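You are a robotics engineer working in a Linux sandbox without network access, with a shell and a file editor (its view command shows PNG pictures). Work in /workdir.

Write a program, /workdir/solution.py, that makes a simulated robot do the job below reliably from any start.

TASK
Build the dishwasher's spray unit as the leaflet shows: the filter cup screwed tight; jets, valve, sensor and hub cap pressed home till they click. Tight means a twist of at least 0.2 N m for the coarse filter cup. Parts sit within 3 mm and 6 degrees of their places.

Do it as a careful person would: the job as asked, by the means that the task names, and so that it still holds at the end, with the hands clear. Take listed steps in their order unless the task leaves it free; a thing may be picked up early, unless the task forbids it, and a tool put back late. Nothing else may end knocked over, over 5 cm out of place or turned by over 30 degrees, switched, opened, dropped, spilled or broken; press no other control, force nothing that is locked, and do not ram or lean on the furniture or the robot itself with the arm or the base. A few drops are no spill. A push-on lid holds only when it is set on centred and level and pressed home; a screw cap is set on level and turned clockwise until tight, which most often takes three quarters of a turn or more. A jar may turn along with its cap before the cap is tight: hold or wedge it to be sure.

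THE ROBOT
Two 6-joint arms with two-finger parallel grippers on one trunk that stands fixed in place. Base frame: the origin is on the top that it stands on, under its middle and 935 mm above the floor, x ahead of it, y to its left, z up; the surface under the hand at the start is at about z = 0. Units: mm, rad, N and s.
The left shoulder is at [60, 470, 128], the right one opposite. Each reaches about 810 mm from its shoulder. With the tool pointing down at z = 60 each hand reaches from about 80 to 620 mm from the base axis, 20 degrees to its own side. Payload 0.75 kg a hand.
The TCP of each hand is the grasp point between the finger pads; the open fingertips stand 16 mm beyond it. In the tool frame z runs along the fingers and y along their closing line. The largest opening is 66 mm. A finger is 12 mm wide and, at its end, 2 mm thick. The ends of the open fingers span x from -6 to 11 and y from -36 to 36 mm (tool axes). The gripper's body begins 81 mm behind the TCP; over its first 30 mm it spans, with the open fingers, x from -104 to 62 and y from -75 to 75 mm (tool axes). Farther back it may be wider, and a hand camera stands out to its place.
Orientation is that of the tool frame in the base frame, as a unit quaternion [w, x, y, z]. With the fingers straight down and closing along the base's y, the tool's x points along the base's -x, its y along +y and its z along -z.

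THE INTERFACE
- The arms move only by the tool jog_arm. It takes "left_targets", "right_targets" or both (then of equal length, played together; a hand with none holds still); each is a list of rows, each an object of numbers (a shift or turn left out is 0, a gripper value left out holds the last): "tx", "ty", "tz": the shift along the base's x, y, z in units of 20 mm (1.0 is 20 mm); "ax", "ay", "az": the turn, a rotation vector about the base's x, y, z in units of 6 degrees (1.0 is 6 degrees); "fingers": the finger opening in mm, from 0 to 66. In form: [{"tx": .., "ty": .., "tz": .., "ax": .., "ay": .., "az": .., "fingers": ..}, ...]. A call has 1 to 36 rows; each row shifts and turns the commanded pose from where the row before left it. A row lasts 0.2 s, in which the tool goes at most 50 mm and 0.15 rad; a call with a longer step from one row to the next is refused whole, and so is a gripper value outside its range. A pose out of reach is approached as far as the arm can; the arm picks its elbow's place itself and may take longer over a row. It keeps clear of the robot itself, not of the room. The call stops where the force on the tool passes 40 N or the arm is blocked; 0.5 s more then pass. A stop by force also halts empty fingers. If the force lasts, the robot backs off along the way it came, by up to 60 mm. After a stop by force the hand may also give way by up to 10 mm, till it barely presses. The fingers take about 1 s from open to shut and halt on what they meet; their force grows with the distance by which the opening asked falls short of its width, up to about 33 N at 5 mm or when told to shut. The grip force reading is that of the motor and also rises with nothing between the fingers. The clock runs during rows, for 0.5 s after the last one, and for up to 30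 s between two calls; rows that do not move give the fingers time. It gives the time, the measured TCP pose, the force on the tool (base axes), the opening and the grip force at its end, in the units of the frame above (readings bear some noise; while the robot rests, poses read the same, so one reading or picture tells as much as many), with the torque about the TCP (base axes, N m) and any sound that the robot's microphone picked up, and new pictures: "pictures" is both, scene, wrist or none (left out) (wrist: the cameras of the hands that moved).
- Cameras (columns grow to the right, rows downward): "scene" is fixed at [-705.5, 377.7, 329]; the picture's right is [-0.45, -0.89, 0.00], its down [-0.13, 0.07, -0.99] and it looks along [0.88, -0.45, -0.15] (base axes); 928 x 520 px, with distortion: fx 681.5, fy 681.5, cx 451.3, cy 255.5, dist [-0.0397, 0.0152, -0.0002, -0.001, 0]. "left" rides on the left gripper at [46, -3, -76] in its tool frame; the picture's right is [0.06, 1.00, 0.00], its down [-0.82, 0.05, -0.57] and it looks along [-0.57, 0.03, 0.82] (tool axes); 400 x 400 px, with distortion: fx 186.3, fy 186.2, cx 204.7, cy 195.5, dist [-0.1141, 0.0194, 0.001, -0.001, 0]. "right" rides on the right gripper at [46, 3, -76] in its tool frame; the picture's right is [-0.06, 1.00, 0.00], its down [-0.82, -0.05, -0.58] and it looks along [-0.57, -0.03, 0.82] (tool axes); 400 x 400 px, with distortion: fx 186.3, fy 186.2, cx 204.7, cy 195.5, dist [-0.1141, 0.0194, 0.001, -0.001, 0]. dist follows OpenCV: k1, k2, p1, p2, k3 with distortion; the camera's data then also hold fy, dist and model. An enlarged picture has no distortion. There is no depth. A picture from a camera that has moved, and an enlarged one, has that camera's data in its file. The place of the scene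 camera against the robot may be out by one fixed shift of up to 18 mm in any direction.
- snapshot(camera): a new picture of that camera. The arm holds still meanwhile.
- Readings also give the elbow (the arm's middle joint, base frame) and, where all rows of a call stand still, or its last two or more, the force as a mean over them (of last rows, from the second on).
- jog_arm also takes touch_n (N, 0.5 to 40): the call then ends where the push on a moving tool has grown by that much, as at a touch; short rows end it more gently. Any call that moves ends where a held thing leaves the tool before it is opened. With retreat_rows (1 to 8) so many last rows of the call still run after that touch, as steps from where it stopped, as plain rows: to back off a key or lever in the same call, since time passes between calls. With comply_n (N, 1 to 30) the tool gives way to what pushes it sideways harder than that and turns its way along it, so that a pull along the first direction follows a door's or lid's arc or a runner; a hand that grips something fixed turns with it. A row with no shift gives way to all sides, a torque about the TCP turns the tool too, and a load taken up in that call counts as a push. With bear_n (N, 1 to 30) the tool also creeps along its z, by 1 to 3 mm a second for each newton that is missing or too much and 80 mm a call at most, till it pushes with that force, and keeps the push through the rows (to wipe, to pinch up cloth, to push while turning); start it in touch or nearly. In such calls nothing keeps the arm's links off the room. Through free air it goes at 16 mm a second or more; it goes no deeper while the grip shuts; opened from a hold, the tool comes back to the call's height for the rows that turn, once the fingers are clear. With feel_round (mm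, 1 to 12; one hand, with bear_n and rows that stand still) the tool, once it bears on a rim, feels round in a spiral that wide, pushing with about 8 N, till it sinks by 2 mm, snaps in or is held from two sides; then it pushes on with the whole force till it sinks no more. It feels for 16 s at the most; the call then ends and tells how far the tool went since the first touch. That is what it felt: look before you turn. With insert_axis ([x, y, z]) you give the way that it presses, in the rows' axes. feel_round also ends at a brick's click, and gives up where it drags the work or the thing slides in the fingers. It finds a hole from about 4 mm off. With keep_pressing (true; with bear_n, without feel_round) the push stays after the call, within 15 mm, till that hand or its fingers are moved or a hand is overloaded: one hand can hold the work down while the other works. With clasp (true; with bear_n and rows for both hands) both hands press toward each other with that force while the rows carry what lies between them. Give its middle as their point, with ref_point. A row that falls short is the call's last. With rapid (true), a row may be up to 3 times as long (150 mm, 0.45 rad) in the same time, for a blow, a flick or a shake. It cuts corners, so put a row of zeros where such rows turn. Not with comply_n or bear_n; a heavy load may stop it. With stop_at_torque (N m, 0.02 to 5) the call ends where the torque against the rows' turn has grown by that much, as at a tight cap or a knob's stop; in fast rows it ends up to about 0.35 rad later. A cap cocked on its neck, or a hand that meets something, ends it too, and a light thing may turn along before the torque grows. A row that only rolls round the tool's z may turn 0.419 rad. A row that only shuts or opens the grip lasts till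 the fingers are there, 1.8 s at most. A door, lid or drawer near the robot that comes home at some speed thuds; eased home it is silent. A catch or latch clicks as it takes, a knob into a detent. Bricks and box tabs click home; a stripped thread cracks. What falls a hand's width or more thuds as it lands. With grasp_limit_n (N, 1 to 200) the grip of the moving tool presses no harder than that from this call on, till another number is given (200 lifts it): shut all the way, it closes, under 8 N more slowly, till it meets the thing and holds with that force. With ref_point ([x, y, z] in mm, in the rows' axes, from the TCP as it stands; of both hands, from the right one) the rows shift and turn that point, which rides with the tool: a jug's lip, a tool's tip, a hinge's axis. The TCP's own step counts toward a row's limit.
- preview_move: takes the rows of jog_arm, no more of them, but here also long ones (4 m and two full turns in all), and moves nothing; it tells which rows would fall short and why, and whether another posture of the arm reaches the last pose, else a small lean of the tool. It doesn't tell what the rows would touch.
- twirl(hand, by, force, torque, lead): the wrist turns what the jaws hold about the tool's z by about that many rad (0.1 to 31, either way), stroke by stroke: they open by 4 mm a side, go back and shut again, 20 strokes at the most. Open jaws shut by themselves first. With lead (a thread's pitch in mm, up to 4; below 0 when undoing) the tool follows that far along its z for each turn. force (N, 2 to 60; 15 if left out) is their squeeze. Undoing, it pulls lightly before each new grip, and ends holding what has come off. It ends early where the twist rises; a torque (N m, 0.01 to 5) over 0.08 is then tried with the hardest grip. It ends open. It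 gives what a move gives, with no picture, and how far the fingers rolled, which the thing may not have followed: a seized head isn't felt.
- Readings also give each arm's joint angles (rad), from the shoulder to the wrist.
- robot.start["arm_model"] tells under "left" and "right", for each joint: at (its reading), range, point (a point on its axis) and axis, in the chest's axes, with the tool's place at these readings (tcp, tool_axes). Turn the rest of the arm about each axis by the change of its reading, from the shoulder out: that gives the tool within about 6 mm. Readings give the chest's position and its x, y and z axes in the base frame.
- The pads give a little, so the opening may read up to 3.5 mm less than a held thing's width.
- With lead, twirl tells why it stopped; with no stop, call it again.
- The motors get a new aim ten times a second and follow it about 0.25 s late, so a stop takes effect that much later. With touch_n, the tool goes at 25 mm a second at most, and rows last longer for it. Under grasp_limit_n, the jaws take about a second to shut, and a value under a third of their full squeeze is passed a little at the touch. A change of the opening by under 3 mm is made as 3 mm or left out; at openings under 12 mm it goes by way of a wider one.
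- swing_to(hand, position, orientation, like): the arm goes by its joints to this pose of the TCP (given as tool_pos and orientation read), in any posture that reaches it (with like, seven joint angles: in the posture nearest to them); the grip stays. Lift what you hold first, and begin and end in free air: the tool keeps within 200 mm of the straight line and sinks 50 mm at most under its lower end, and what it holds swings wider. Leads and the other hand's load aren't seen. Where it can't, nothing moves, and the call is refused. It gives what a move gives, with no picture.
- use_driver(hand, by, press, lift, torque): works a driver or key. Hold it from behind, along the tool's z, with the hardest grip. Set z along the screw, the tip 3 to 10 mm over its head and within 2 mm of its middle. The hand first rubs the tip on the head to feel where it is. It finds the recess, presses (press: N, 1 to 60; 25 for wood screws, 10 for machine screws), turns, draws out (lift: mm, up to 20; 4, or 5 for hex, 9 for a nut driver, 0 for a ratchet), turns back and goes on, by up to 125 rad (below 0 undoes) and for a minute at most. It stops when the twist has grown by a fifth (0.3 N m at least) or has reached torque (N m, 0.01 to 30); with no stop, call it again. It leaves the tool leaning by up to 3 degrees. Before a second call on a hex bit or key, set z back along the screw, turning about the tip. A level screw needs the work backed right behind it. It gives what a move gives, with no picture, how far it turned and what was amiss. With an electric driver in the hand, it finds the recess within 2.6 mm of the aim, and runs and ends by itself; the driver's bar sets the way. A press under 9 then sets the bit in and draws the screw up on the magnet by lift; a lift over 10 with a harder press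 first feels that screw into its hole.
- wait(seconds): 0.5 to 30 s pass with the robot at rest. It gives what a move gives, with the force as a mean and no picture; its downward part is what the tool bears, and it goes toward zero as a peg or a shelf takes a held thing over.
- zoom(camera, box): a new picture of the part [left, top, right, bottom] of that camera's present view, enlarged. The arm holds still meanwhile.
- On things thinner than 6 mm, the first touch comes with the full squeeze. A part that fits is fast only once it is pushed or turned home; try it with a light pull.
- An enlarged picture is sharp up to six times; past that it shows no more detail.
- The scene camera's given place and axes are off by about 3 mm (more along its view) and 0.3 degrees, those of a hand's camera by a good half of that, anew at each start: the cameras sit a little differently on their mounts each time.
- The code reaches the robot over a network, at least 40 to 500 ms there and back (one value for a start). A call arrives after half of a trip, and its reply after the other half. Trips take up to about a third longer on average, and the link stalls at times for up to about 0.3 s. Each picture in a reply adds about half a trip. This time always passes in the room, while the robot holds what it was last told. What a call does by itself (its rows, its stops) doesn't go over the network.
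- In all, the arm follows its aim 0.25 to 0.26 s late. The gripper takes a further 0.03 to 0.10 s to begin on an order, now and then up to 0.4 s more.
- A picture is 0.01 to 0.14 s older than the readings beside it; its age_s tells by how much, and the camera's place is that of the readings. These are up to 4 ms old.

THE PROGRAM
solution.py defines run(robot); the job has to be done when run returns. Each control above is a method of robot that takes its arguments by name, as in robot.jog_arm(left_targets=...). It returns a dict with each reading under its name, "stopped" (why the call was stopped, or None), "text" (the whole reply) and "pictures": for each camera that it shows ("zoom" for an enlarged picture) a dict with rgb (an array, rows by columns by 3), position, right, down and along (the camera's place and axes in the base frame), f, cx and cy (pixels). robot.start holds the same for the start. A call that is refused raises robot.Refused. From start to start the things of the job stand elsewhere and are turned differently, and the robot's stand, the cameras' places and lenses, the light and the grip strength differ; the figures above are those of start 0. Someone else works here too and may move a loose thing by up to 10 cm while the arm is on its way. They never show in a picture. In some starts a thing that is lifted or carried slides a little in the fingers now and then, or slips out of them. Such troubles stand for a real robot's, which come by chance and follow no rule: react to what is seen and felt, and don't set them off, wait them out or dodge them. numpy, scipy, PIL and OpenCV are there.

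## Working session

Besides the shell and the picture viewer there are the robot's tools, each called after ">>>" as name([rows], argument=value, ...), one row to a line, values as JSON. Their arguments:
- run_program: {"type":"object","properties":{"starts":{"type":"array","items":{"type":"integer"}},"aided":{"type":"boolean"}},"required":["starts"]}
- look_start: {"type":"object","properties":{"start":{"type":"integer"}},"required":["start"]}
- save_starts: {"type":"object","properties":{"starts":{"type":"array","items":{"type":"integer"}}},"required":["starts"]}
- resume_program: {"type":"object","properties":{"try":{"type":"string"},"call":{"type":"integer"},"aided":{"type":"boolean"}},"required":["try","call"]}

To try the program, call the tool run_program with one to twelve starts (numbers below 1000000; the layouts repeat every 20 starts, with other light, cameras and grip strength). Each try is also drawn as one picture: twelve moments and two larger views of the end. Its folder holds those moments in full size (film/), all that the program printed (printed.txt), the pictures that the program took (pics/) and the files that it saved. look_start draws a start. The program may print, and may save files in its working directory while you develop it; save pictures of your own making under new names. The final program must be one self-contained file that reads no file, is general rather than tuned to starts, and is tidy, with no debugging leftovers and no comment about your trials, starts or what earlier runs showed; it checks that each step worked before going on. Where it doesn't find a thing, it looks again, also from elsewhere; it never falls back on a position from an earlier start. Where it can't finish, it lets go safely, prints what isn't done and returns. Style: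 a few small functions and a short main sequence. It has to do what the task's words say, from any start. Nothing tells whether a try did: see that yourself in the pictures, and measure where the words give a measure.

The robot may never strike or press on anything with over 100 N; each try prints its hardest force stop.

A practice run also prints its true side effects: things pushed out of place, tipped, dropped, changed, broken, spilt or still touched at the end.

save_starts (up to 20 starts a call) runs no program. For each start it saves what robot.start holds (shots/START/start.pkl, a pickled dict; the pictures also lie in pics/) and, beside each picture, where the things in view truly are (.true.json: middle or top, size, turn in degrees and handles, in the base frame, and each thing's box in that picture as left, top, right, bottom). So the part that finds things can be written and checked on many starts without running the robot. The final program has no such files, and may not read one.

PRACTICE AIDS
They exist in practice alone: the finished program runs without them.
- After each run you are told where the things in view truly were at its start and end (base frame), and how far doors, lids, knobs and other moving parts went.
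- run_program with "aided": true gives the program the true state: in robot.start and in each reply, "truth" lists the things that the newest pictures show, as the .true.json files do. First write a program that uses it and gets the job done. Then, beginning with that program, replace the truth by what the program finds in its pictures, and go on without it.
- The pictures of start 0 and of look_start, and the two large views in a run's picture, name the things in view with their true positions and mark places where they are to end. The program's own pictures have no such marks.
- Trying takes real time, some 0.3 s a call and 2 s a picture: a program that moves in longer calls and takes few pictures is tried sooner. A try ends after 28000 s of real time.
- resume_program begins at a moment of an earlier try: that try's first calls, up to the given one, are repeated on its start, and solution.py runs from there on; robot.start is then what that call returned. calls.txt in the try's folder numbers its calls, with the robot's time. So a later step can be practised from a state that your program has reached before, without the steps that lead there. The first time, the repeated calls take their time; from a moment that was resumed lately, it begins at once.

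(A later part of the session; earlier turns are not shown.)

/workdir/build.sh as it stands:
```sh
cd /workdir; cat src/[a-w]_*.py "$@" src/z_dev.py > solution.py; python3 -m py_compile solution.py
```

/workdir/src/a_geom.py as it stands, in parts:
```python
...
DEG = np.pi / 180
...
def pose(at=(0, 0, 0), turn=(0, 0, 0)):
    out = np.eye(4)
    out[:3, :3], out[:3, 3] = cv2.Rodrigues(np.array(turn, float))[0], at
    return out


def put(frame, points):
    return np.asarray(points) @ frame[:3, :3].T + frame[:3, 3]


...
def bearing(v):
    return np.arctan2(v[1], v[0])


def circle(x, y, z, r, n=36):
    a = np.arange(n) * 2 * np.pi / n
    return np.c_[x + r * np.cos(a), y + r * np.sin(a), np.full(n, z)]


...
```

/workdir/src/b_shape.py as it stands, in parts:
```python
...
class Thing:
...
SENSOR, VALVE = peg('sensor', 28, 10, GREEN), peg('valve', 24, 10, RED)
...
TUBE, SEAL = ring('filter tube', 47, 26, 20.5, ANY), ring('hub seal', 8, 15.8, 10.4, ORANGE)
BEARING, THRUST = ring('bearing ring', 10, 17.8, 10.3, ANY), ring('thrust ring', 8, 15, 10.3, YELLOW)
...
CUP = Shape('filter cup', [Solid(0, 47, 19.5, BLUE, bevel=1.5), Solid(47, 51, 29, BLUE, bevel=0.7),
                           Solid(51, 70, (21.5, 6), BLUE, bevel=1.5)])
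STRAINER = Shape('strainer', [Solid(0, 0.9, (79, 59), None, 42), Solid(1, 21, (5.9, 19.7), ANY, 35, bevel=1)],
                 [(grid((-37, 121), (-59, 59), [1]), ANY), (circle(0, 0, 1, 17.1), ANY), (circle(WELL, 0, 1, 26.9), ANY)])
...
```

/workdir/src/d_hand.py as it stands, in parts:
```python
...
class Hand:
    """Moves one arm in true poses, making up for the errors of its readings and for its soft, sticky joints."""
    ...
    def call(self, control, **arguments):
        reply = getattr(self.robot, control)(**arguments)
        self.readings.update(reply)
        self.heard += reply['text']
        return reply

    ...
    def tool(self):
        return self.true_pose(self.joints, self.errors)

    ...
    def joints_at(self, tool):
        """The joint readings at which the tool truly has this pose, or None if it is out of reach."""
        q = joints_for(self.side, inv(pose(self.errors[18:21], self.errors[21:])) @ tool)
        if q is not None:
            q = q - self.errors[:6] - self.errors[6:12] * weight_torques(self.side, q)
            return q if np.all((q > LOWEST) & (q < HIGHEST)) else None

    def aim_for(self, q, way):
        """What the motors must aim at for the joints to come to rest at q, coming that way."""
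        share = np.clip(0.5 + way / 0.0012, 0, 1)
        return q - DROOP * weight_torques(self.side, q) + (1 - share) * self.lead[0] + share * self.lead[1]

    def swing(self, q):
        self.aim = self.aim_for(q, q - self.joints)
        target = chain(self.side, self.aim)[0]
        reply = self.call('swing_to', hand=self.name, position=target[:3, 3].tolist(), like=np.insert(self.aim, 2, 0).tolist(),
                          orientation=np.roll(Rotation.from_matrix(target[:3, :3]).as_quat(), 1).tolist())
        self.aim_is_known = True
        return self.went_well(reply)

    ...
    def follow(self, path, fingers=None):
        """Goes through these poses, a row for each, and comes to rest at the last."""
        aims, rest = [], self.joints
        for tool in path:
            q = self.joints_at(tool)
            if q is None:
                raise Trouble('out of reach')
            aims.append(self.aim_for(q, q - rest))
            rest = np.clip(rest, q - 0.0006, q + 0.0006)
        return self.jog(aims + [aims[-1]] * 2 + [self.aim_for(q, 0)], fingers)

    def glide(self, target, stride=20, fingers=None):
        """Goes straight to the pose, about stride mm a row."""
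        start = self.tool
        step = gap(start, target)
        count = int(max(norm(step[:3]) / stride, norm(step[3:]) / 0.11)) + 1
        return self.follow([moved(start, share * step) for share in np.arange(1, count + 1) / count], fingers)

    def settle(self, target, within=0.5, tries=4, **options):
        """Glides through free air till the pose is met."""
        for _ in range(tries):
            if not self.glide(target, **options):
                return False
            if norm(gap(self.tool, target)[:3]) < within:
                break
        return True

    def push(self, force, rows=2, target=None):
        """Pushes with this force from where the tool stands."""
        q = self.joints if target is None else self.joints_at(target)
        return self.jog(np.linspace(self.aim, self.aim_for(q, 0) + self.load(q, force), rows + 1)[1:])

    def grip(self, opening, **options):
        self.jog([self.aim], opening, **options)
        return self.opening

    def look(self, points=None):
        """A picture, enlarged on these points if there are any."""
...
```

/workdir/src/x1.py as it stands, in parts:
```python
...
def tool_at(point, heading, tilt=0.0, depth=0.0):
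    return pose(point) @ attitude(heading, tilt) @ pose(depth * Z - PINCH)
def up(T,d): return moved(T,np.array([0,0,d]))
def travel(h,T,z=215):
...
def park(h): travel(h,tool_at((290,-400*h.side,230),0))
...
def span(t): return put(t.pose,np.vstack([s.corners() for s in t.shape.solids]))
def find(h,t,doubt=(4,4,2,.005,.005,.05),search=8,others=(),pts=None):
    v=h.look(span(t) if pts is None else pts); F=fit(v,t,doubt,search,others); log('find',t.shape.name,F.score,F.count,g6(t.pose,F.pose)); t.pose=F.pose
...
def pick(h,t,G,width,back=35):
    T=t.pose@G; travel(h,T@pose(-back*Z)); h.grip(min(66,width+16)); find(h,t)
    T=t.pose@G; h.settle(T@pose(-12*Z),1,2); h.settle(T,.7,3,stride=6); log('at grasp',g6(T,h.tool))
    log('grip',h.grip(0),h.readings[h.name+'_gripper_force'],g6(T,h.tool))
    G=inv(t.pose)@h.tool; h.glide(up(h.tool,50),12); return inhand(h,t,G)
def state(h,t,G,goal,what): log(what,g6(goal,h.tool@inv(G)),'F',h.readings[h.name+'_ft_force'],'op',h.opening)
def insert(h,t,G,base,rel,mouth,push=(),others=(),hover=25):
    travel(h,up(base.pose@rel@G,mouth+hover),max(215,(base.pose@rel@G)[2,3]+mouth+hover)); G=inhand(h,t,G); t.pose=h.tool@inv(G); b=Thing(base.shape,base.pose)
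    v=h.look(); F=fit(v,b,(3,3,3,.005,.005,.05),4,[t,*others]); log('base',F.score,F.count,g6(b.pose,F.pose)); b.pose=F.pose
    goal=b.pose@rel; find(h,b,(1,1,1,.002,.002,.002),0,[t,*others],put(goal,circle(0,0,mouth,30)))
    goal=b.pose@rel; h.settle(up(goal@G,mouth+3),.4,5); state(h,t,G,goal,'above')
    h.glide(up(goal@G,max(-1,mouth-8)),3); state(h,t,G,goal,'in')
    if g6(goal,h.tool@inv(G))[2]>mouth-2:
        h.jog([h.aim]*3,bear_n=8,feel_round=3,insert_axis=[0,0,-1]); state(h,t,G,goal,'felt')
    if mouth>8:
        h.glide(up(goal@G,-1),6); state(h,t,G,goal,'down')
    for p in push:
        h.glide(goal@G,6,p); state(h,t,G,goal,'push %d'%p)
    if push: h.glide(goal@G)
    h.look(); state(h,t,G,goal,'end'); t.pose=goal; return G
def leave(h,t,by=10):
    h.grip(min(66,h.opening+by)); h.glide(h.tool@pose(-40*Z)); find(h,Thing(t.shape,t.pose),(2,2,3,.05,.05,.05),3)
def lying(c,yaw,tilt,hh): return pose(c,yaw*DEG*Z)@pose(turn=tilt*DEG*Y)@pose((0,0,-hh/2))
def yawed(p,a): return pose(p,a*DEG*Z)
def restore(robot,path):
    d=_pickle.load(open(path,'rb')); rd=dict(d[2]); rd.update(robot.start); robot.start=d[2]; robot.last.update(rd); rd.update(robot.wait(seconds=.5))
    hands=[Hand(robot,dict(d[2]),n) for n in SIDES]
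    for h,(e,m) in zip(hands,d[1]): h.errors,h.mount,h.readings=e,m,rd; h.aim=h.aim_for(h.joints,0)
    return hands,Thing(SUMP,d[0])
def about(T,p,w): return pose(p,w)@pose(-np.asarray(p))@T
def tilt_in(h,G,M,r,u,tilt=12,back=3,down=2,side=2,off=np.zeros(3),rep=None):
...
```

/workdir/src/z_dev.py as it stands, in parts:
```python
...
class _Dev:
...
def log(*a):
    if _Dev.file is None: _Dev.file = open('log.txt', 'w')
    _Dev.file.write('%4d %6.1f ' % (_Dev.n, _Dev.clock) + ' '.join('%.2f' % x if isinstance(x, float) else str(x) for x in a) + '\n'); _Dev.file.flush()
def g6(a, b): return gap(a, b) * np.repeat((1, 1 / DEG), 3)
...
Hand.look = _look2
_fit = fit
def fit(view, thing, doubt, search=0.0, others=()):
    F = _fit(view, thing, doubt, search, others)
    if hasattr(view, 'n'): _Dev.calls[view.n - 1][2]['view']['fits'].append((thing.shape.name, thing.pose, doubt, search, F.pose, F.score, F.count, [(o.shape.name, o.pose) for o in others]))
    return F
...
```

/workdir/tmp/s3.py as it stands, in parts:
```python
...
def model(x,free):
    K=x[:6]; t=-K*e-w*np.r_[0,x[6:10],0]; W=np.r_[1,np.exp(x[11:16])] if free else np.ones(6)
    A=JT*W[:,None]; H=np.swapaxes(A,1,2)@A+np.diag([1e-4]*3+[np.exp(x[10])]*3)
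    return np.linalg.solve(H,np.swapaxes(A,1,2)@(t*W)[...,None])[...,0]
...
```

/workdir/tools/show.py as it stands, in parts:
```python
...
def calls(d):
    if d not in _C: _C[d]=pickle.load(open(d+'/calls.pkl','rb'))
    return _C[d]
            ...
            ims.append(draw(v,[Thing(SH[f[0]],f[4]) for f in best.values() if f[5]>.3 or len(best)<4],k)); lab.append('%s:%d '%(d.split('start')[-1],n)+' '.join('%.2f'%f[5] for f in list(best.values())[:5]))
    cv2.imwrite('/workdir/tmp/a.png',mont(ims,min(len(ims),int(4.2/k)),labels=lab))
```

```bash
cd /workdir && cat > lg <<'EOF'
#!/bin/bash
d=$(ls -d /workdir/runs/*$1* | tail -1); echo $d; cut -c1-${2:-200} $d/log.txt | tr -s ' '
EOF
chmod +x lg; ./lg; python3 tools/show.py 0: 20-200 k=0.6
```

```text
/workdir/runs/010_start0
 6 44.0 find valve 0.97 80 [-4.5 0.7 0.8 -0. 0.1 -0. ]
 9 49.1 at grasp [ 0.4 0. -0.5 0.1 -0.1 -0.3]
 10 50.2 grip 18.60 32.60 [ 0.4 1. -0.6 0.4 0. -0.2]
 12 52.5 inhand valve 0.98 42 [-0.5 1.6 -0.1 0.2 0.2 0.4] op 18.60
 16 58.5 inhand valve 0.90 42 [-0.1 0. 0.1 -0.1 0.2 0.1] op 18.60
 17 58.5 find sump 0.93 65 [ 0.5 0.5 0. 0. -0. -0. ]
 20 63.7 above (3, 0) [ 3.2 1.5 11.2 0.3 -0.1 -0. ] F [-2.0, 5.2, -1.8] op 18.60
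 21 65.7 plain [ 3. 0.9 8.2 0. -0. 0. ] F [-2.4, 5.1, -1.0] op 18.60
 26 72.0 above (2, 0) [ 2.5 -1.6 13.1 -0.2 -0.1 0. ] F [2.1, -1.5, 0.4] op 18.60
 27 74.2 plain [ 2.9 -1. 8.3 -0.2 -0.3 -0. ] F [0.9, -4.5, 0.5] op 18.60
 32 80.5 above (1, 0) [ 0.6 1.1 9.8 0.2 0.1 -0.1] F [-1.5, 5.2, -2.8] op 18.60
 33 82.4 plain [ 0.8 0.2 6.9 -0.1 -0.1 -0. ] F [0.2, 0.0, -1.0] op 18.60
 38 88.4 above (-3, 0) [-2.8 0.1 12.6 0. -0. 0.2] F [-0.2, -0.5, -0.3] op 18.60
 39 90.5 plain [-2.8 0.1 8.1 -0.1 -0.1 -0.2] F [0.6, -0.8, 0.7] op 18.60
 44 96.6 above (-2, 0) [-2.3 0.3 12.2 0. 0. -0.1] F [-1.0, 2.6, -2.0] op 18.60
 45 98.8 plain [-0.8 0.1 6.5 -0.1 -0.1 0. ] F [-0.1, 0.3, -1.8] op 18.60
 50 105.0 above (-1, 0) [-1.4 0.3 10.5 -0. 0. 0.1] F [1.5, -3.0, -0.9] op 18.60
 51 106.8 plain [-0.6 0.1 6.8 -0.1 -0.1 -0.2] F [-2.1, 6.2, -5.5] op 18.60
 56 112.9 above (0, 3) [ 1. 3.1 12.9 -0.1 -0. -0.1] F [-1.0, 2.0, -0.5] op 18.60
 57 115.0 plain [ 0.8 2. 8.1 -0.4 -0.2 -0.2] F [0.5, -1.7, 0.5] op 18.60
 62 121.1 above (0, 2) [ 0.7 0.9 12.6 -0.3 -0.1 -0.2] F [1.8, -1.8, 0.1] op 18.60
 63 123.2 plain [ 0. 0.4 7. -0.5 -0.2 0.1] F [0.7, 0.0, -1.0] op 18.60
 68 129.3 above (0, 1) [ 1.1 -1. 11.9 -0.3 -0.2 -0.3] F [2.0, -6.7, -0.2] op 18.60
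 69 131.3 plain [ 0.5 -0. 6.7 -0.3 -0.2 0.2] F [1.9, -3.6, 2.2] op 18.60
 74 137.6 above (0, -3) [-0.2 -3. 12.2 0. -0.2 -0.1] F [0.9, 1.2, -0.2] op 18.60
 75 139.7 plain [ 0.1 -2.7 8.1 -0.1 -0.2 -0.1] F [1.7, -2.7, 5.1] op 18.60
 80 145.8 above (0, -2) [ 0.1 -2.9 14.2 -0.4 -0.1 0. ] F [-0.1, -0.7, 0.1] op 18.60
 81 148.1 plain [-0.3 -1.4 7.9 -0.1 -0. 0. ] F [-1.2, 3.7, -0.8] op 18.60
 86 154.2 above (0, -1) [ 0.2 -0.5 9.1 0. -0. 0. ] F [0.1, 1.5, -1.4] op 18.60
 87 156.1 plain [ 0.3 -0.5 7.4 -0. -0. 0. ] F [2.6, -2.2, 2.8] op 18.60
 92 162.1 above (0, 0) [ 0.1 -0.6 12.9 -0.3 -0.1 -0.1] F [0.8, -2.1, -1.0] op 18.60
 93 164.2 plain [ 0.2 -0.4 7. -0.5 -0.2 0.1] F [-0.4, 1.3, -3.6] op 18.60
 98 170.2 above (0, 1.3) [ 0.2 -0.3 13.6 -0.6 -0.3 0. ] F [-0.1, 0.8, -1.1] op 18.60
 99 172.4 plain [ 0.1 -0.3 7.8 -0.6 -0.2 -0.1] F [1.8, -3.7, -0.2] op 18.60
 101 173.8 push 5 [ 0.1 -0.4 7.4 -0.6 -0.2 -0.1] F [1.6, -5.6, 5.2] op 18.60
 102 174.8 push 8 [-0. -0.4 6.9 -0.7 -0.4 -0.1] F [0.4, -3.6, 6.5] op 18.60
 103 175.8 push 11 [-0.1 -0.5 6. -0.8 -0.4 -0.1] F [1.1, -4.9, 11.3] op 18.60
 104 176.9 push 14 [ 0. -0.6 5.1 -0.9 -0.4 -0.1] F [2.6, -5.2, 13.3] op 18.60
 105 177.9 push 17 [-0.3 -0.4 4.5 -1. -0.5 -0.1] F [1.8, -5.2, 15.6] op 18.60
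 106 179.0 * jog_arm heard: snap
 106 179.0 push 20 [-0.3 -0.6 2.4 -1.2 -0.5 -0.2] F [2.2, -5.6, 16.1] op 18.60
 107 180.1 push 23 [-0.2 -0.6 1.2 -1.3 -0.6 -0.1] F [2.6, -7.4, 20.0] op 18.60
 108 181.1 rest [-0. -0.4 1.4 -1.4 -0.6 -0.1] F [0.5, -0.6, -2.4] op 18.60
 109 181.1 inhand valve 0.85 44 [-2.3 0.4 0.7 -1.5 -5.5 0.2] op 18.60
 112 184.4 find valve 0.87 80 [ 1.3 -0.2 1.5 -0.4 -4.7 -0.3]
 112 184.4 END real 149 cpu 2
```

View /workdir/tmp/a.png

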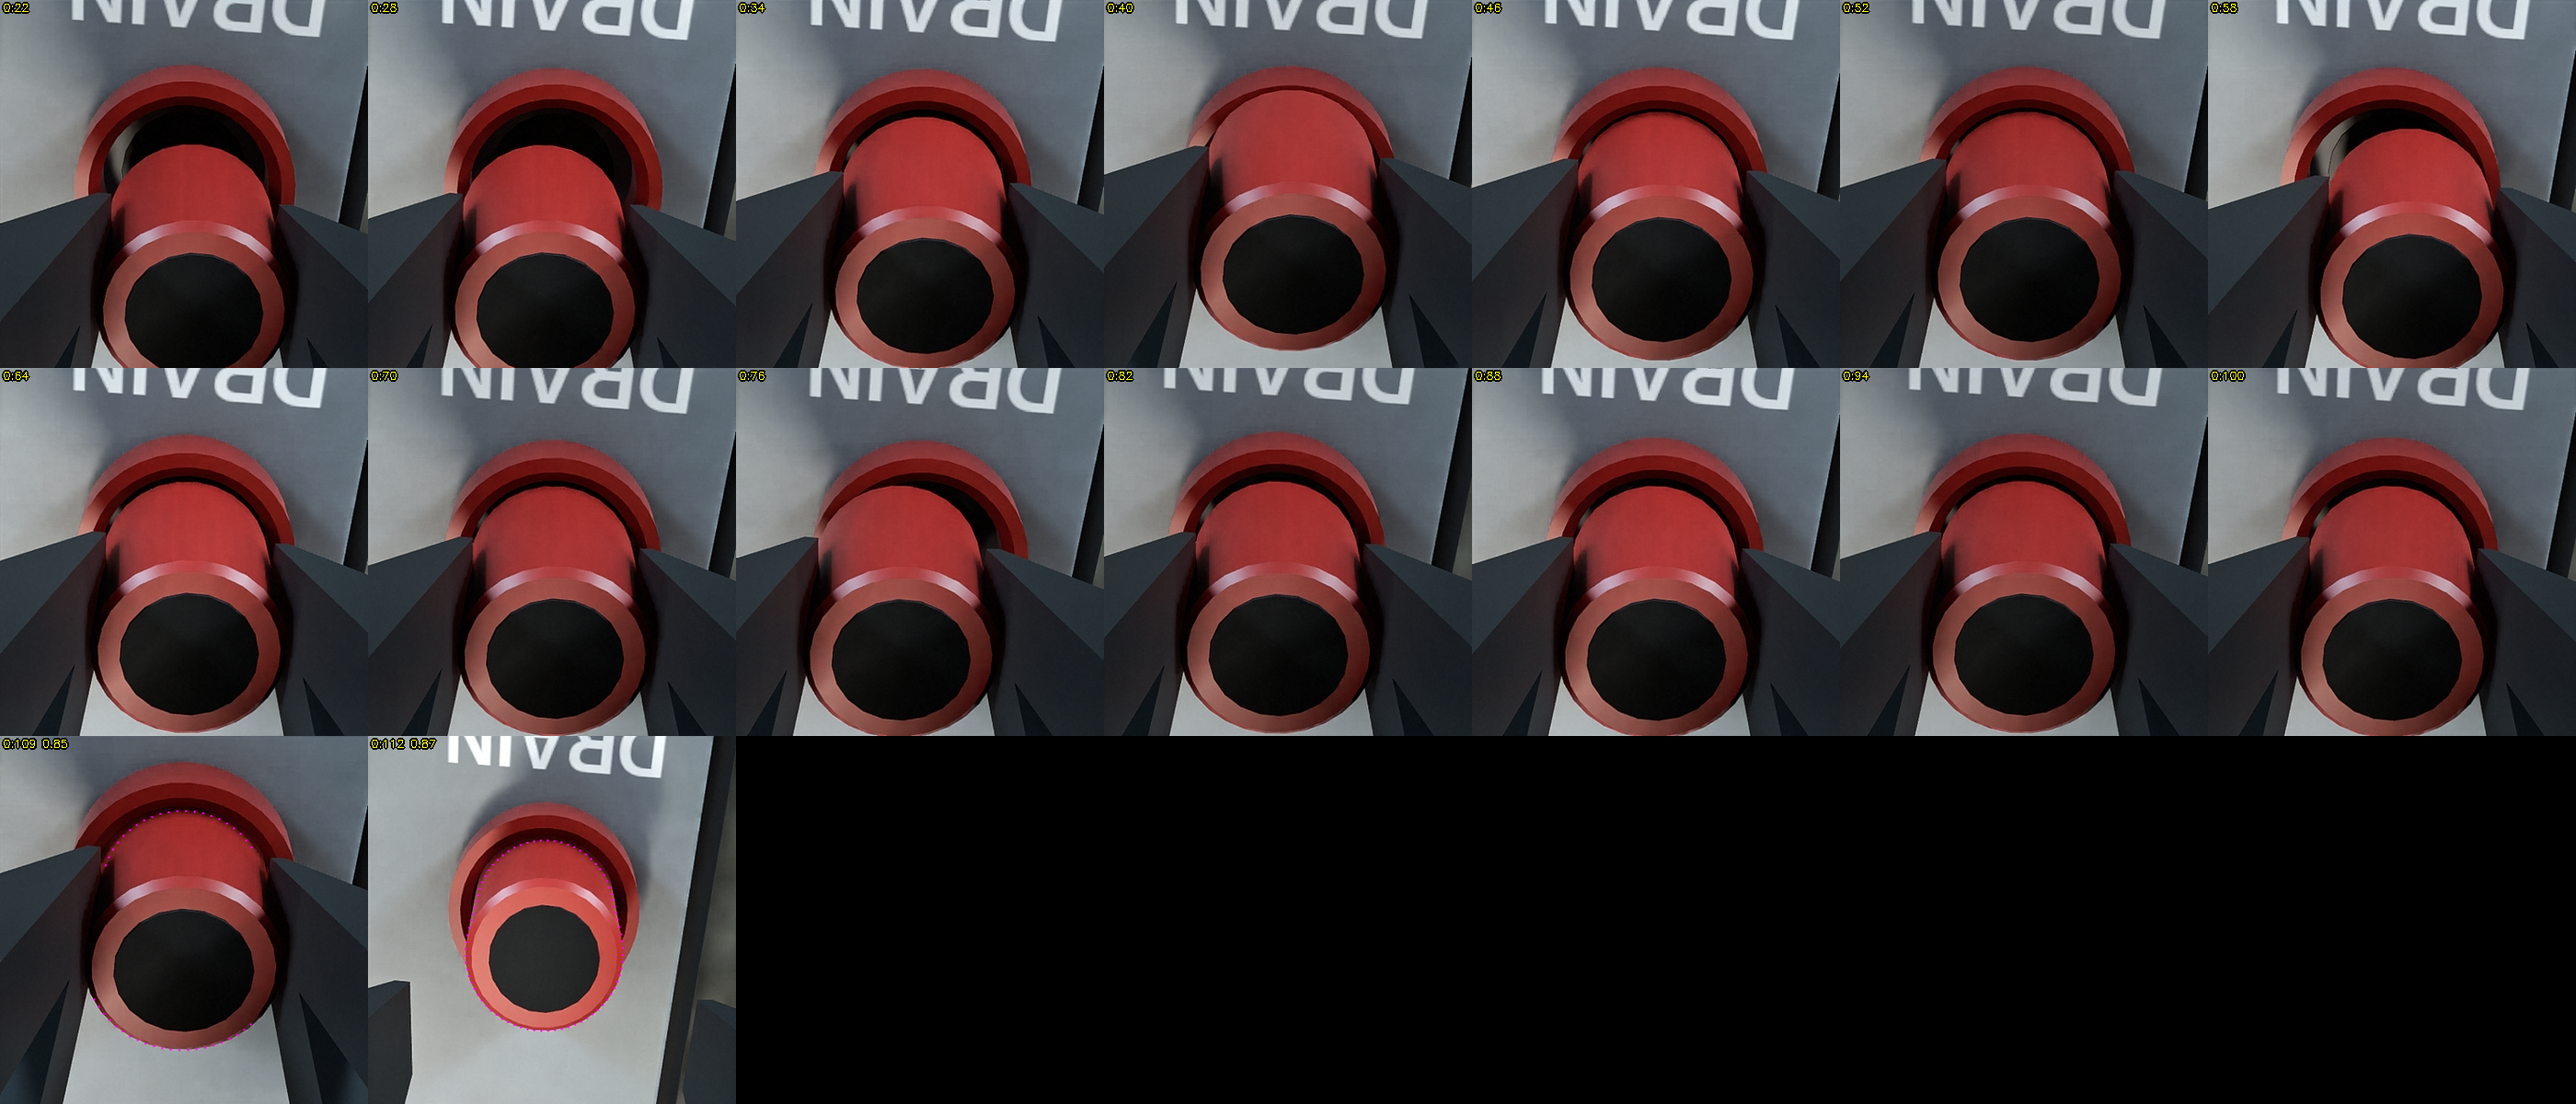

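```bash
cd /workdir
python3 - <<'EOF'
s=open('src/d_hand.py').read()
s=s.replace("share = np.clip(0.5 + way / 0.0012, 0, 1)","share = np.clip(0.5 + way / 0.003, 0, 1)").replace("q - 0.0006, q + 0.0006","q - 0.0015, q + 0.0015")
s=s.replace('''        """Glides through free air till the pose is met."""
        for _ in range(tries):
            if not self.glide(target, **options):
                return False
''','''        """Glides through free air till the pose is met, learning how far the joints stay behind."""
        for _ in range(tries):
            before = self.joints
            if not self.glide(target, **options):
                return False
            q = self.joints_at(target)
            went = np.array([q - before < -0.002, q - before > 0.002])
            self.lead += 0.2 * went * np.clip(q - self.joints, -0.005, 0.005)
''')
open('src/d_hand.py','w').write(s)
s=open('src/z_dev.py').read()
s=s.replace("_fit = fit\n",'''_glide = Hand.glide
def _glide2(self, target, *a, **k):
    b = self.joints; lead = self.lead.copy(); r = _glide(self, target, *a, **k)
    _Dev.calls[-1][2]['glide'] = dict(hand=self.name, before=b, want=self.joints_at(target), got=self.joints, lead=lead, miss=g6(target, self.tool), caller=_tb.extract_stack()[-2].name); return r
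Hand.glide = _glide2
_fit = fit
''')
open('src/z_dev.py','w').write(s)
s=open('src/x1.py').read()
a=s.index("    goal=b.pose@rel; h.settle(up(goal@G,mouth+3)"); b=s.index("def leave")
s=s[:a]+'''    goal=b.pose@rel
    for k in range(3):
        h.settle(up(goal@G,mouth+4),.8,3); state(h,t,G,goal,'above')
        h.glide(up(goal@G,max(-1,mouth-(3 if push else 7))),2); state(h,t,G,goal,'in'); h.look(put(goal,circle(0,0,mouth,30)))
        if g6(goal,h.tool@inv(G))[2]<mouth-(.8 if push else 3): break
    if not push:
        h.glide(up(goal@G,-2),6); state(h,t,G,goal,'down')
    h.heard=''
    for p in push:
        h.push(-p*Z); state(h,t,G,goal,'push %d'%p)
        if 'snap' in h.heard: break
    if push: h.push(0*Z)
    h.look(); state(h,t,G,goal,'end'); t.pose=goal; return G
def poke(h,t,heading,push):
    top=put(t.pose,t.shape.height*Z); T=tool_at(top,heading); travel(h,up(T,25),top[2]+70); h.grip(0); h.settle(up(T,10),.8,3); h.glide(up(T,2),3); h.heard=''
    for p in push:
        h.push(-p*Z); log('poke',p,g6(T,h.tool),h.readings[h.name+'_ft_force'])
        if 'snap' in h.heard: break
    h.look(); h.glide(up(T,40)); h.grip(40); find(h,Thing(t.shape,t.pose),(2,2,3,.05,.05,.05),3)
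'''+s[b:s.index("def about")]
open('src/x1.py','w').write(s)
EOF
sed -i 's/int(4.2\/k)/int(4.01\/k)/' tools/show.py
cat > src/x2.py <<'EOF'
def run(robot):
    (L,R),S=restore(robot,'/workdir/runs/007_start0/state.pkl'); h=L
    R.swing(R.joints_at(tool_at((290,-400,230),0)))
    t=Thing(SENSOR,lying((261,218,10),278,90,28)); G=pick(L,t,inv(t.pose)@tool_at(put(t.pose,17*Z),98*DEG,45*DEG,6),20)
    a=bearing(-G[:,0])/DEG; G=insert(L,t,G,S,yawed((-64,46,44),90+75-a),8,(4,8,12,16,20)); leave(L,t); poke(L,t,0,(5,10,15,20,25))
    park(L)
    tube=t=Thing(TUBE,yawed((248,-315,0),90)); G=pick(R,t,tool_at((0,0,36),0),52)
    G=insert(R,t,G,S,yawed((82,0,6),180),38); leave(R,t)
    t=Thing(STRAINER,yawed((395,-461,0),-94)@pose((-42,0,0))); G=pick(R,t,tool_at((35,0,8),np.pi),40,60)
    G=insert(R,t,G,S,pose((0,0,44)),38,(),[tube],hover=65); leave(R,t)
EOF
bash build.sh src/x1.py src/x2.py
```

```text
(no output)
```

>>> resume_program(try="007_start0", call=33, aided=true)

```text
start 0: the program ran to its end; ended at 194 s after 118 calls; force stops 0; side effects: none; picture: runs/011_start0/film.png
truly, at the start (base frame, mm): dishwasher sump middle [299.0, -115.0, 67.0], turned -90.0 degrees; fine filter tube middle [248.0, -315.0, 23.0], turned -54.0 degrees; flat strainer middle [395.0, -461.0, 10.0], turned -94.0 degrees; hub seal middle [365.0, 116.0, 4.0], turned 113.0 degrees; bearing ring middle [234.0, -484.0, 5.0], turned -91.0 degrees; bare spray arm middle [502.0, -278.0, 9.0], turned -89.0 degrees; thrust ring middle [425.0, -157.0, 4.0], turned -156.0 degrees; drain check valve middle [221.0, 86.0, 12.0], turned -88.0 degrees; water sensor middle [265.0, 218.0, 10.0], turned 98.0 degrees; coarse filter cup middle [248.0, -417.0, 26.0],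 turned -49.0 degrees; wash jet middle [304.0, 330.0, 7.0], turned 71.0 degrees; wash jet middle [366.0, 53.0, 7.0], turned -7.0 degrees; drive jet middle [293.0, 36.0, 7.0], turned -87.0 degrees; wash jet middle [365.0, 199.0, 7.0], turned -37.0 degrees; wash jet middle [262.0, 76.0, 7.0], turned -105.0 degrees; wash jet middle [331.0, 164.0, 7.0], turned 7.0 degrees
truly, at the end (base frame, mm): dishwasher sump middle [300.0, -115.0, 67.0], turned -90.0 degrees; fine filter tube middle [304.0, -171.0, 35.0], turned -56.0 degrees; flat strainer middle [304.0, -131.0, 55.0], turned -90.0 degrees; hub seal middle [365.0, 116.0, 4.0], turned 113.0 degrees; bearing ring middle [234.0, -484.0, 5.0], turned -91.0 degrees; bare spray arm middle [502.0, -278.0, 9.0], turned -89.0 degrees; thrust ring middle [425.0, -157.0, 4.0], turned -156.0 degrees; drain check valve middle [221.0, 86.0, 12.0], turned -88.0 degrees; water sensor middle [344.0, -30.0, 61.0], turned 103.0 degrees; coarse filter cup middle [248.0, -417.0, 26.0], turned -49.0 degrees; wash jet middle [112.0, -98.0, 7.0], turned 74.0 degrees; wash jet middle [304.0, 330.0, 7.0], turned 71.0 degrees; wash jet middle [366.0, 53.0, 7.0], turned -7.0 degrees; drive jet middle [293.0, 36.0, 7.0], turned -87.0 degrees; wash jet middle [365.0, 199.0, 7.0], turned -37.0 degrees; wash jet middle [262.0, 76.0, 7.0], turned -105.0 degrees
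```

```bash
cd /workdir && ./lg; python3 tools/show.py k=0.66 0: 1-200
```

```text
/workdir/runs/011_start0
 6 44.8 find sensor 0.84 80 [-1.1 0.2 0.3 -0.1 -0. -0.2]
 11 53.0 at grasp [-0.7 0.3 0.3 0.1 0.1 0.1]
 12 54.2 grip 18.30 33.20 [-0.8 0.5 0.9 0.3 0.1 0.1]
 14 56.5 inhand sensor 0.87 47 [-0.4 1.5 -0.7 -0. -0.5 -0.2] op 18.60
 18 63.6 inhand sensor 0.85 46 [ 0. 0. -0.1 0.1 0. -0.3] op 18.30
 19 63.6 base 0.80 197 [ 0.1 0. -0.1 -0. 0.1 0.1]
 20 63.6 find sump 0.73 42 [-0.2 0.3 0.2 0. -0. 0. ]
 23 69.0 above [ 1.9 -1.3 18.5 -0.7 -0.9 -0.2] F [-2.3, 2.0, 4.0] op 18.30
 24 71.7 in [ 2.9 -3.1 18.2 -1.5 -1.6 -0.5] F [-0.1, 1.1, 4.4] op 18.30
 28 76.3 above [ 2.4 -2.1 18.2 -0.7 -1.1 -0.2] F [0.1, -1.3, 3.4] op 18.30
 29 79.1 in [ 3.5 -3.4 17.6 -1.3 -1.8 -0.4] F [0.5, -1.2, 3.9] op 18.30
 33 83.8 above [ 1.9 -1.6 18.6 -0.7 -1. -0.4] F [0.9, 0.4, 4.7] op 18.30
 34 86.5 in [ 3.4 -3.4 17.9 -1.5 -1.8 -0.4] F [-0.3, -0.9, 6.7] op 18.30
 36 87.7 push 4 [ 3.5 -3. 17.5 -1.4 -2. -0.5] F [-0.4, 0.7, 5.2] op 18.30
 37 88.8 push 8 [ 3.7 -1.8 16.1 -1.1 -2.6 -1.1] F [0.6, 0.7, 8.8] op 18.30
 38 89.9 push 12 [ 4.2 0.1 13.8 -0.6 -3.7 -2. ] F [0.0, -0.7, 13.0] op 18.30
 39 91.0 push 16 [ 5. 2.8 10.6 0.2 -5.4 -3.4] F [-0.7, 1.0, 16.3] op 18.30
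 40 92.0 push 20 [ 5.9 5.7 7.9 0.9 -6.9 -4.8] F [-2.0, 1.7, 21.5] op 18.30
 42 93.1 end [ 6.2 5.9 8.1 1. -7. -4.8] F [-0.5, 0.4, 1.3] op 18.30
 45 96.2 find sensor 0.25 80 [-2.3 2.8 0.3 -0.4 0.6 0.2]
 53 108.9 poke 5 [-0.5 2.8 -2.1 0.8 0.2 0.2] [-1.1, 2.1, 0.6]
 54 110.0 poke 10 [-0.3 4.4 -5.7 1.4 0.2 0.2] [-0.7, 0.7, 6.5]
 55 111.1 poke 15 [ 0.2 7. -8.5 2.1 0.4 0.4] [-2.6, 5.5, 11.1]
 56 112.2 poke 20 [ 1. 11.1 -20.4 3.7 1. 0.5] [2.5, -5.0, 16.4]
 57 113.4 poke 25 [ 0.7 11. -20.6 3.6 0.8 0.5] [-3.1, 3.1, 22.9]
 61 117.4 find sensor 0.40 80 [-2.4 -1.3 2. 2.2 -3.2 0.1]
 66 124.9 find filter tube 0.79 240 [-5.7 0.8 0.3 0.2 0.1 0.7]
 71 133.1 at grasp [ 0.2 -0. -0.2 -0. -0. 0. ]
 72 134.6 grip 50.50 32.70 [ 0.3 0.4 -0.2 0.2 0. 0.2]
 74 136.9 inhand filter tube 0.79 202 [-0.6 0.6 0.1 -0. -0.8 -0.8] op 50.50
 78 142.5 inhand filter tube 0.72 202 [-0. 0.1 -0. -0.1 0. -0.2] op 50.50
 79 142.5 base 0.84 194 [0.1 0.2 0.1 0. 0.1 0.1]
 80 142.5 find sump 0.84 61 [-0.3 0.2 1. -0. -0. -0. ]
 83 147.9 above [-0.4 0.1 42. 0.1 0.2 -0.1] F [0.1, -0.3, -0.4] op 50.50
 84 150.3 in [-1.2 0.4 30.3 0. 0.1 -0.1] F [-0.5, -0.5, -0.7] op 50.50
 86 153.0 down [-0.3 0.3 4.8 0.2 -0.1 0.2] F [-3.8, -4.0, 9.3] op 50.50
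 87 153.0 end [-0.3 0.3 4.8 0.2 -0.1 0.2] F [-3.8, -4.0, 9.3] op 50.50
 90 156.0 find filter tube 0.77 240 [0.1 1.3 4.9 1.5 0.9 0.5]
 95 163.2 find strainer 0.80 240 [-5.7 0.5 2.1 -0. 0.2 -0.2]
 99 169.9 at grasp [ 0.7 -0.8 -0.2 -0.1 -0.1 0.1]
 100 171.7 grip 39.10 32.80 [ 0.1 -0.3 0. -0. 0. 0. ]
 102 173.9 inhand strainer 0.76 177 [ 0.3 0.6 -0.4 0.1 -0.2 0. ] op 39.10
 106 179.8 inhand strainer 0.67 175 [-0.3 0.2 0.6 0.2 0.9 -0.2] op 39.10
 107 179.8 base 0.33 114 [-0.2 1.1 -1. -0.1 -0.1 0.2]
 108 179.8 find sump 0.36 175 [-0. -0.3 -0. 0.1 0. -0. ]
 111 185.5 above [-0.2 0.5 42. -0.1 0.1 0.1] F [0.7, 0.9, -1.3] op 39.10
 112 188.0 in [ 0.1 0.3 31.3 0.2 -0. 0. ] F [1.0, 1.6, -0.5] op 39.10
 114 190.7 down [ 0.2 1.2 3.7 0.6 -0.2 -0.1] F [-3.1, -3.0, 3.5] op 39.10
 115 190.7 end [ 0.2 1.2 3.7 0.6 -0.2 -0.1] F [-3.1, -3.0, 3.5] op 39.10
 118 193.8 find strainer 0.34 222 [ 0.5 1.7 -2.6 -0.7 -1.1 -1.9]
 118 193.8 END real 150 cpu 2
```

View /workdir/tmp/a.png

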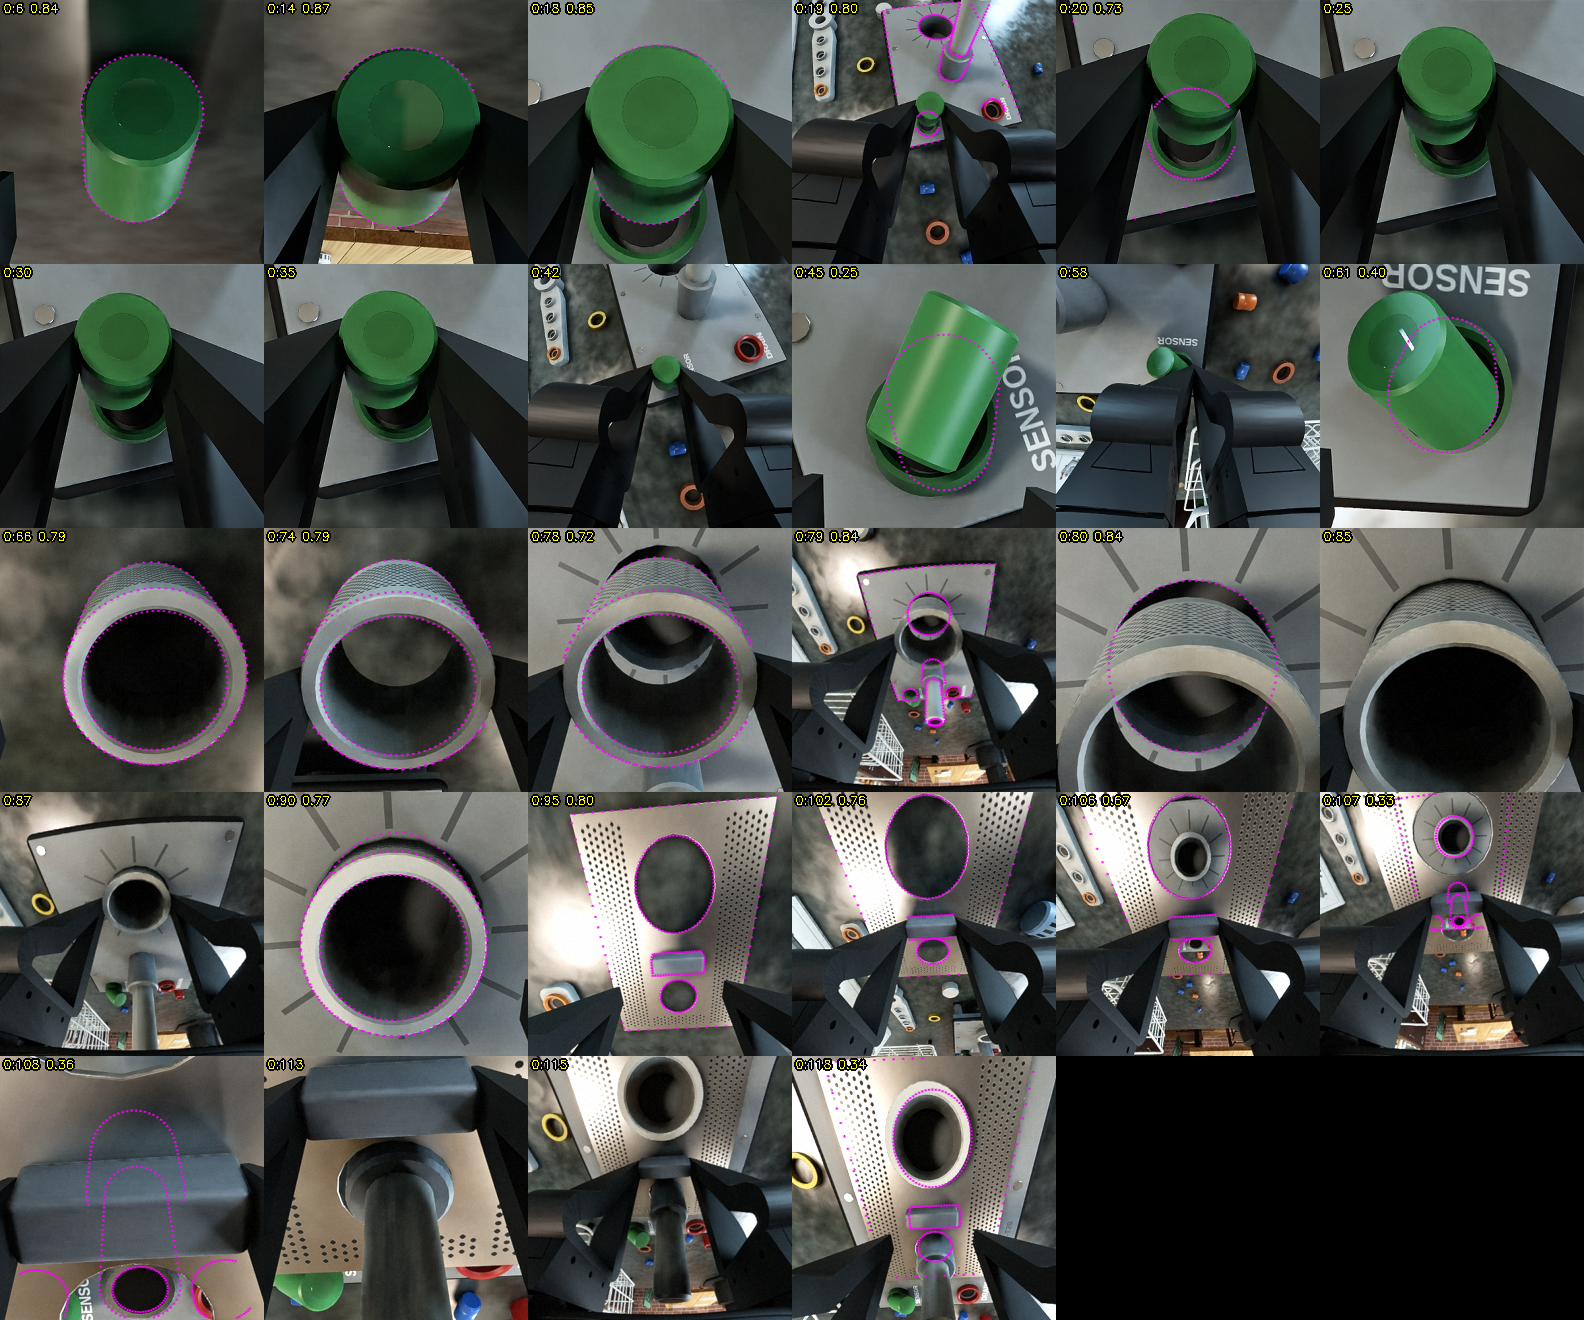

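```bash
cd /workdir && tail -2 runs/011_start0/calls.txt | cut -c1-150
cat > src/x2.py <<'EOF'
def run(robot):
    (L,R),S=restore(robot,'/workdir/runs/007_start0/state.pkl'); h=R
    t=Thing(CUP,lying((243,-416,26),131,78,70)); travel(R,tool_at((243,-416,130),0)); R.grip(66); v=R.look(); best=None
    for a in (131,-49):
        for r in range(0,180,30):
            F=fit(v,Thing(CUP,lying((243,-416,26),a,78,70)@yawed((0,0,0),r)),(5,5,2,.1,.1,.1),10)
            if best is None or F.score>best.score: best=F
    t.pose=best.pose; log('cup',best.score,t.axis,t.middle)
    G=pick(R,t,inv(t.pose)@tool_at(put(t.pose,49*Z),bearing(-t.axis),40*DEG,6),58)
    a=bearing(-G[:,0])/DEG; G=insert(R,t,G,S,yawed((82,0,12),90-110-a),46); leave(R,t)
    T=tool_at(put(S.pose,(82,0,120)),0); travel(R,T); v=R.look(span(t)); best=None
    for r in range(0,180,15):
        F=fit(v,Thing(CUP,S.pose@yawed((82,0,15),r)),(1,1,4,.02,.02,.15),3)
        if best is None or F.score>best.score: best=F
    t.pose=best.pose; log('cup',best.score,put(inv(S.pose),t.at),bearing(t.pose[:,0])/DEG)
    hd=(bearing(t.pose[:,1])+np.pi/2-40*DEG)%np.pi-np.pi/2+40*DEG
    T=tool_at(put(t.pose,56*Z),hd); R.settle(up(T,25),1,2); R.settle(T,1,2); log(R.grip(0))
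    for k in range(3):
        r=R.call('twirl',hand='right',by=8,force=25,torque=.35,lead=3); log('twirl',g6(T,R.tool),r['right_moment'],R.opening,R.joints); R.look()
        if 'twist' in r['text']: break
    R.aim=R.aim_for(R.joints,0); R.glide(up(R.tool,50)); v=R.look(); F=fit(v,S,(5,5,1,.01,.01,.1),5); log('sump',F.score,g6(S.pose,F.pose))
    t=Thing(SEAL,yawed((361,116,0),0)); park(R); L.grip(66,grasp_limit_n=6); G=pick(L,t,tool_at((0,0,1.5),-60*DEG),32)
    G=insert(L,t,G,S,yawed((0,0,82),90),53); leave(L,t); L.grip(66,grasp_limit_n=200); park(L)
    t=Thing(BEARING,yawed((229,-484,0),0)); G=pick(R,t,tool_at((0,0,2),0),36)
    G=insert(R,t,G,S,yawed((0,0,90),130),45); leave(R,t)
EOF
bash build.sh src/x1.py src/x2.py
```

```text
150 193.8 s jog_arm
151 194.0 s zoom
```

>>> resume_program(try="011_start0", call=151, aided=true)

```text
start 0: the program crashed; ended at 307 s after 77 calls; force stops 0; side effects: sp seal is still touched; picture: runs/012_start0/film.png
truly, at the start (base frame, mm): dishwasher sump middle [299.0, -115.0, 67.0], turned -90.0 degrees; fine filter tube middle [248.0, -315.0, 23.0], turned -54.0 degrees; flat strainer middle [395.0, -461.0, 10.0], turned -94.0 degrees; hub seal middle [365.0, 116.0, 4.0], turned 113.0 degrees; bearing ring middle [234.0, -484.0, 5.0], turned -91.0 degrees; bare spray arm middle [502.0, -278.0, 9.0], turned -89.0 degrees; thrust ring middle [425.0, -157.0, 4.0], turned -156.0 degrees; drain check valve middle [221.0, 86.0, 12.0], turned -88.0 degrees; water sensor middle [265.0, 218.0, 10.0], turned 98.0 degrees; coarse filter cup middle [248.0, -417.0, 26.0], turned -49.0 degrees; wash jet middle [304.0, 330.0, 7.0], turned 71.0 degrees; wash jet middle [366.0, 53.0, 7.0], turned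 -7.0 degrees; drive jet middle [293.0, 36.0, 7.0], turned -87.0 degrees; wash jet middle [365.0, 199.0, 7.0], turned -37.0 degrees; wash jet middle [262.0, 76.0, 7.0], turned -105.0 degrees; wash jet middle [331.0, 164.0, 7.0], turned 7.0 degrees
truly, at the end (base frame, mm): dishwasher sump middle [299.0, -115.0, 67.0], turned -90.0 degrees; fine filter tube middle [304.0, -172.0, 35.0], turned -56.0 degrees; flat strainer middle [304.0, -132.0, 55.0], turned -90.0 degrees; hub seal middle [366.0, 116.0, 199.0], turned 113.0 degrees; bearing ring middle [234.0, -484.0, 5.0], turned -91.0 degrees; bare spray arm middle [502.0, -278.0, 9.0], turned -89.0 degrees; thrust ring middle [425.0, -157.0, 4.0], turned -156.0 degrees; drain check valve middle [221.0, 86.0, 12.0], turned -88.0 degrees; water sensor middle [344.0, -30.0, 61.0], turned 103.0 degrees; coarse filter cup middle [305.0, -164.0, 84.0], turned -92.0 degrees; wash jet middle [304.0, 330.0, 7.0], turned 71.0 degrees; wash jet middle [366.0, 53.0, 7.0], turned -7.0 degrees; drive jet middle [293.0, 36.0, 7.0], turned -87.0 degrees; wash jet middle [365.0, 199.0, 7.0], turned -37.0 degrees; wash jet middle [331.0, 164.0, 7.0], turned 7.0 degrees; drive jet middle [316.0, 229.0, 7.0], turned -24.0 degrees
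truly, parts that move: island plate cabinet top drawer slides from 0 (shut) to 450 (open) mm: 0 at the start, 0 to 0 on the way, 0 at the end
Traceback (most recent call last):
  File "solution.py", line 686, in run
    try: _run(_Spy(robot))
         ~~~~^^^^^^^^^^^^^
  File "solution.py", line 640, in run
    G=insert(L,t,G,S,yawed((0,0,82),90),53); leave(L,t); L.grip(66,grasp_limit_n=200); park(L)
  File "solution.py", line 587, in insert
    travel(h,up(base.pose@rel@G,mouth+hover),max(215,(base.pose@rel@G)[2,3]+mouth+hover)); G=inhand(h,t,G); t.pose=h.tool@inv(G); b=Thing(base.shape,base.pose)
    ~~~~~~^^^^^^^^^^^^^^^^^^^^^^^^^^^^^^^^^^^^^^^^^^^^^^^^^^^^^^^^^^^^^^^^^^^^^^^^^^^^^^^
  File "solution.py", line 555, in travel
    h.swing(q)
    ~~~~~~~^^^
  File "solution.py", line 426, in swing
    self.aim = self.aim_for(q, q - self.joints)
                               ~~^~~~~~~~~~~~~
TypeError: unsupported operand type(s) for -: 'NoneType' and 'float'
```

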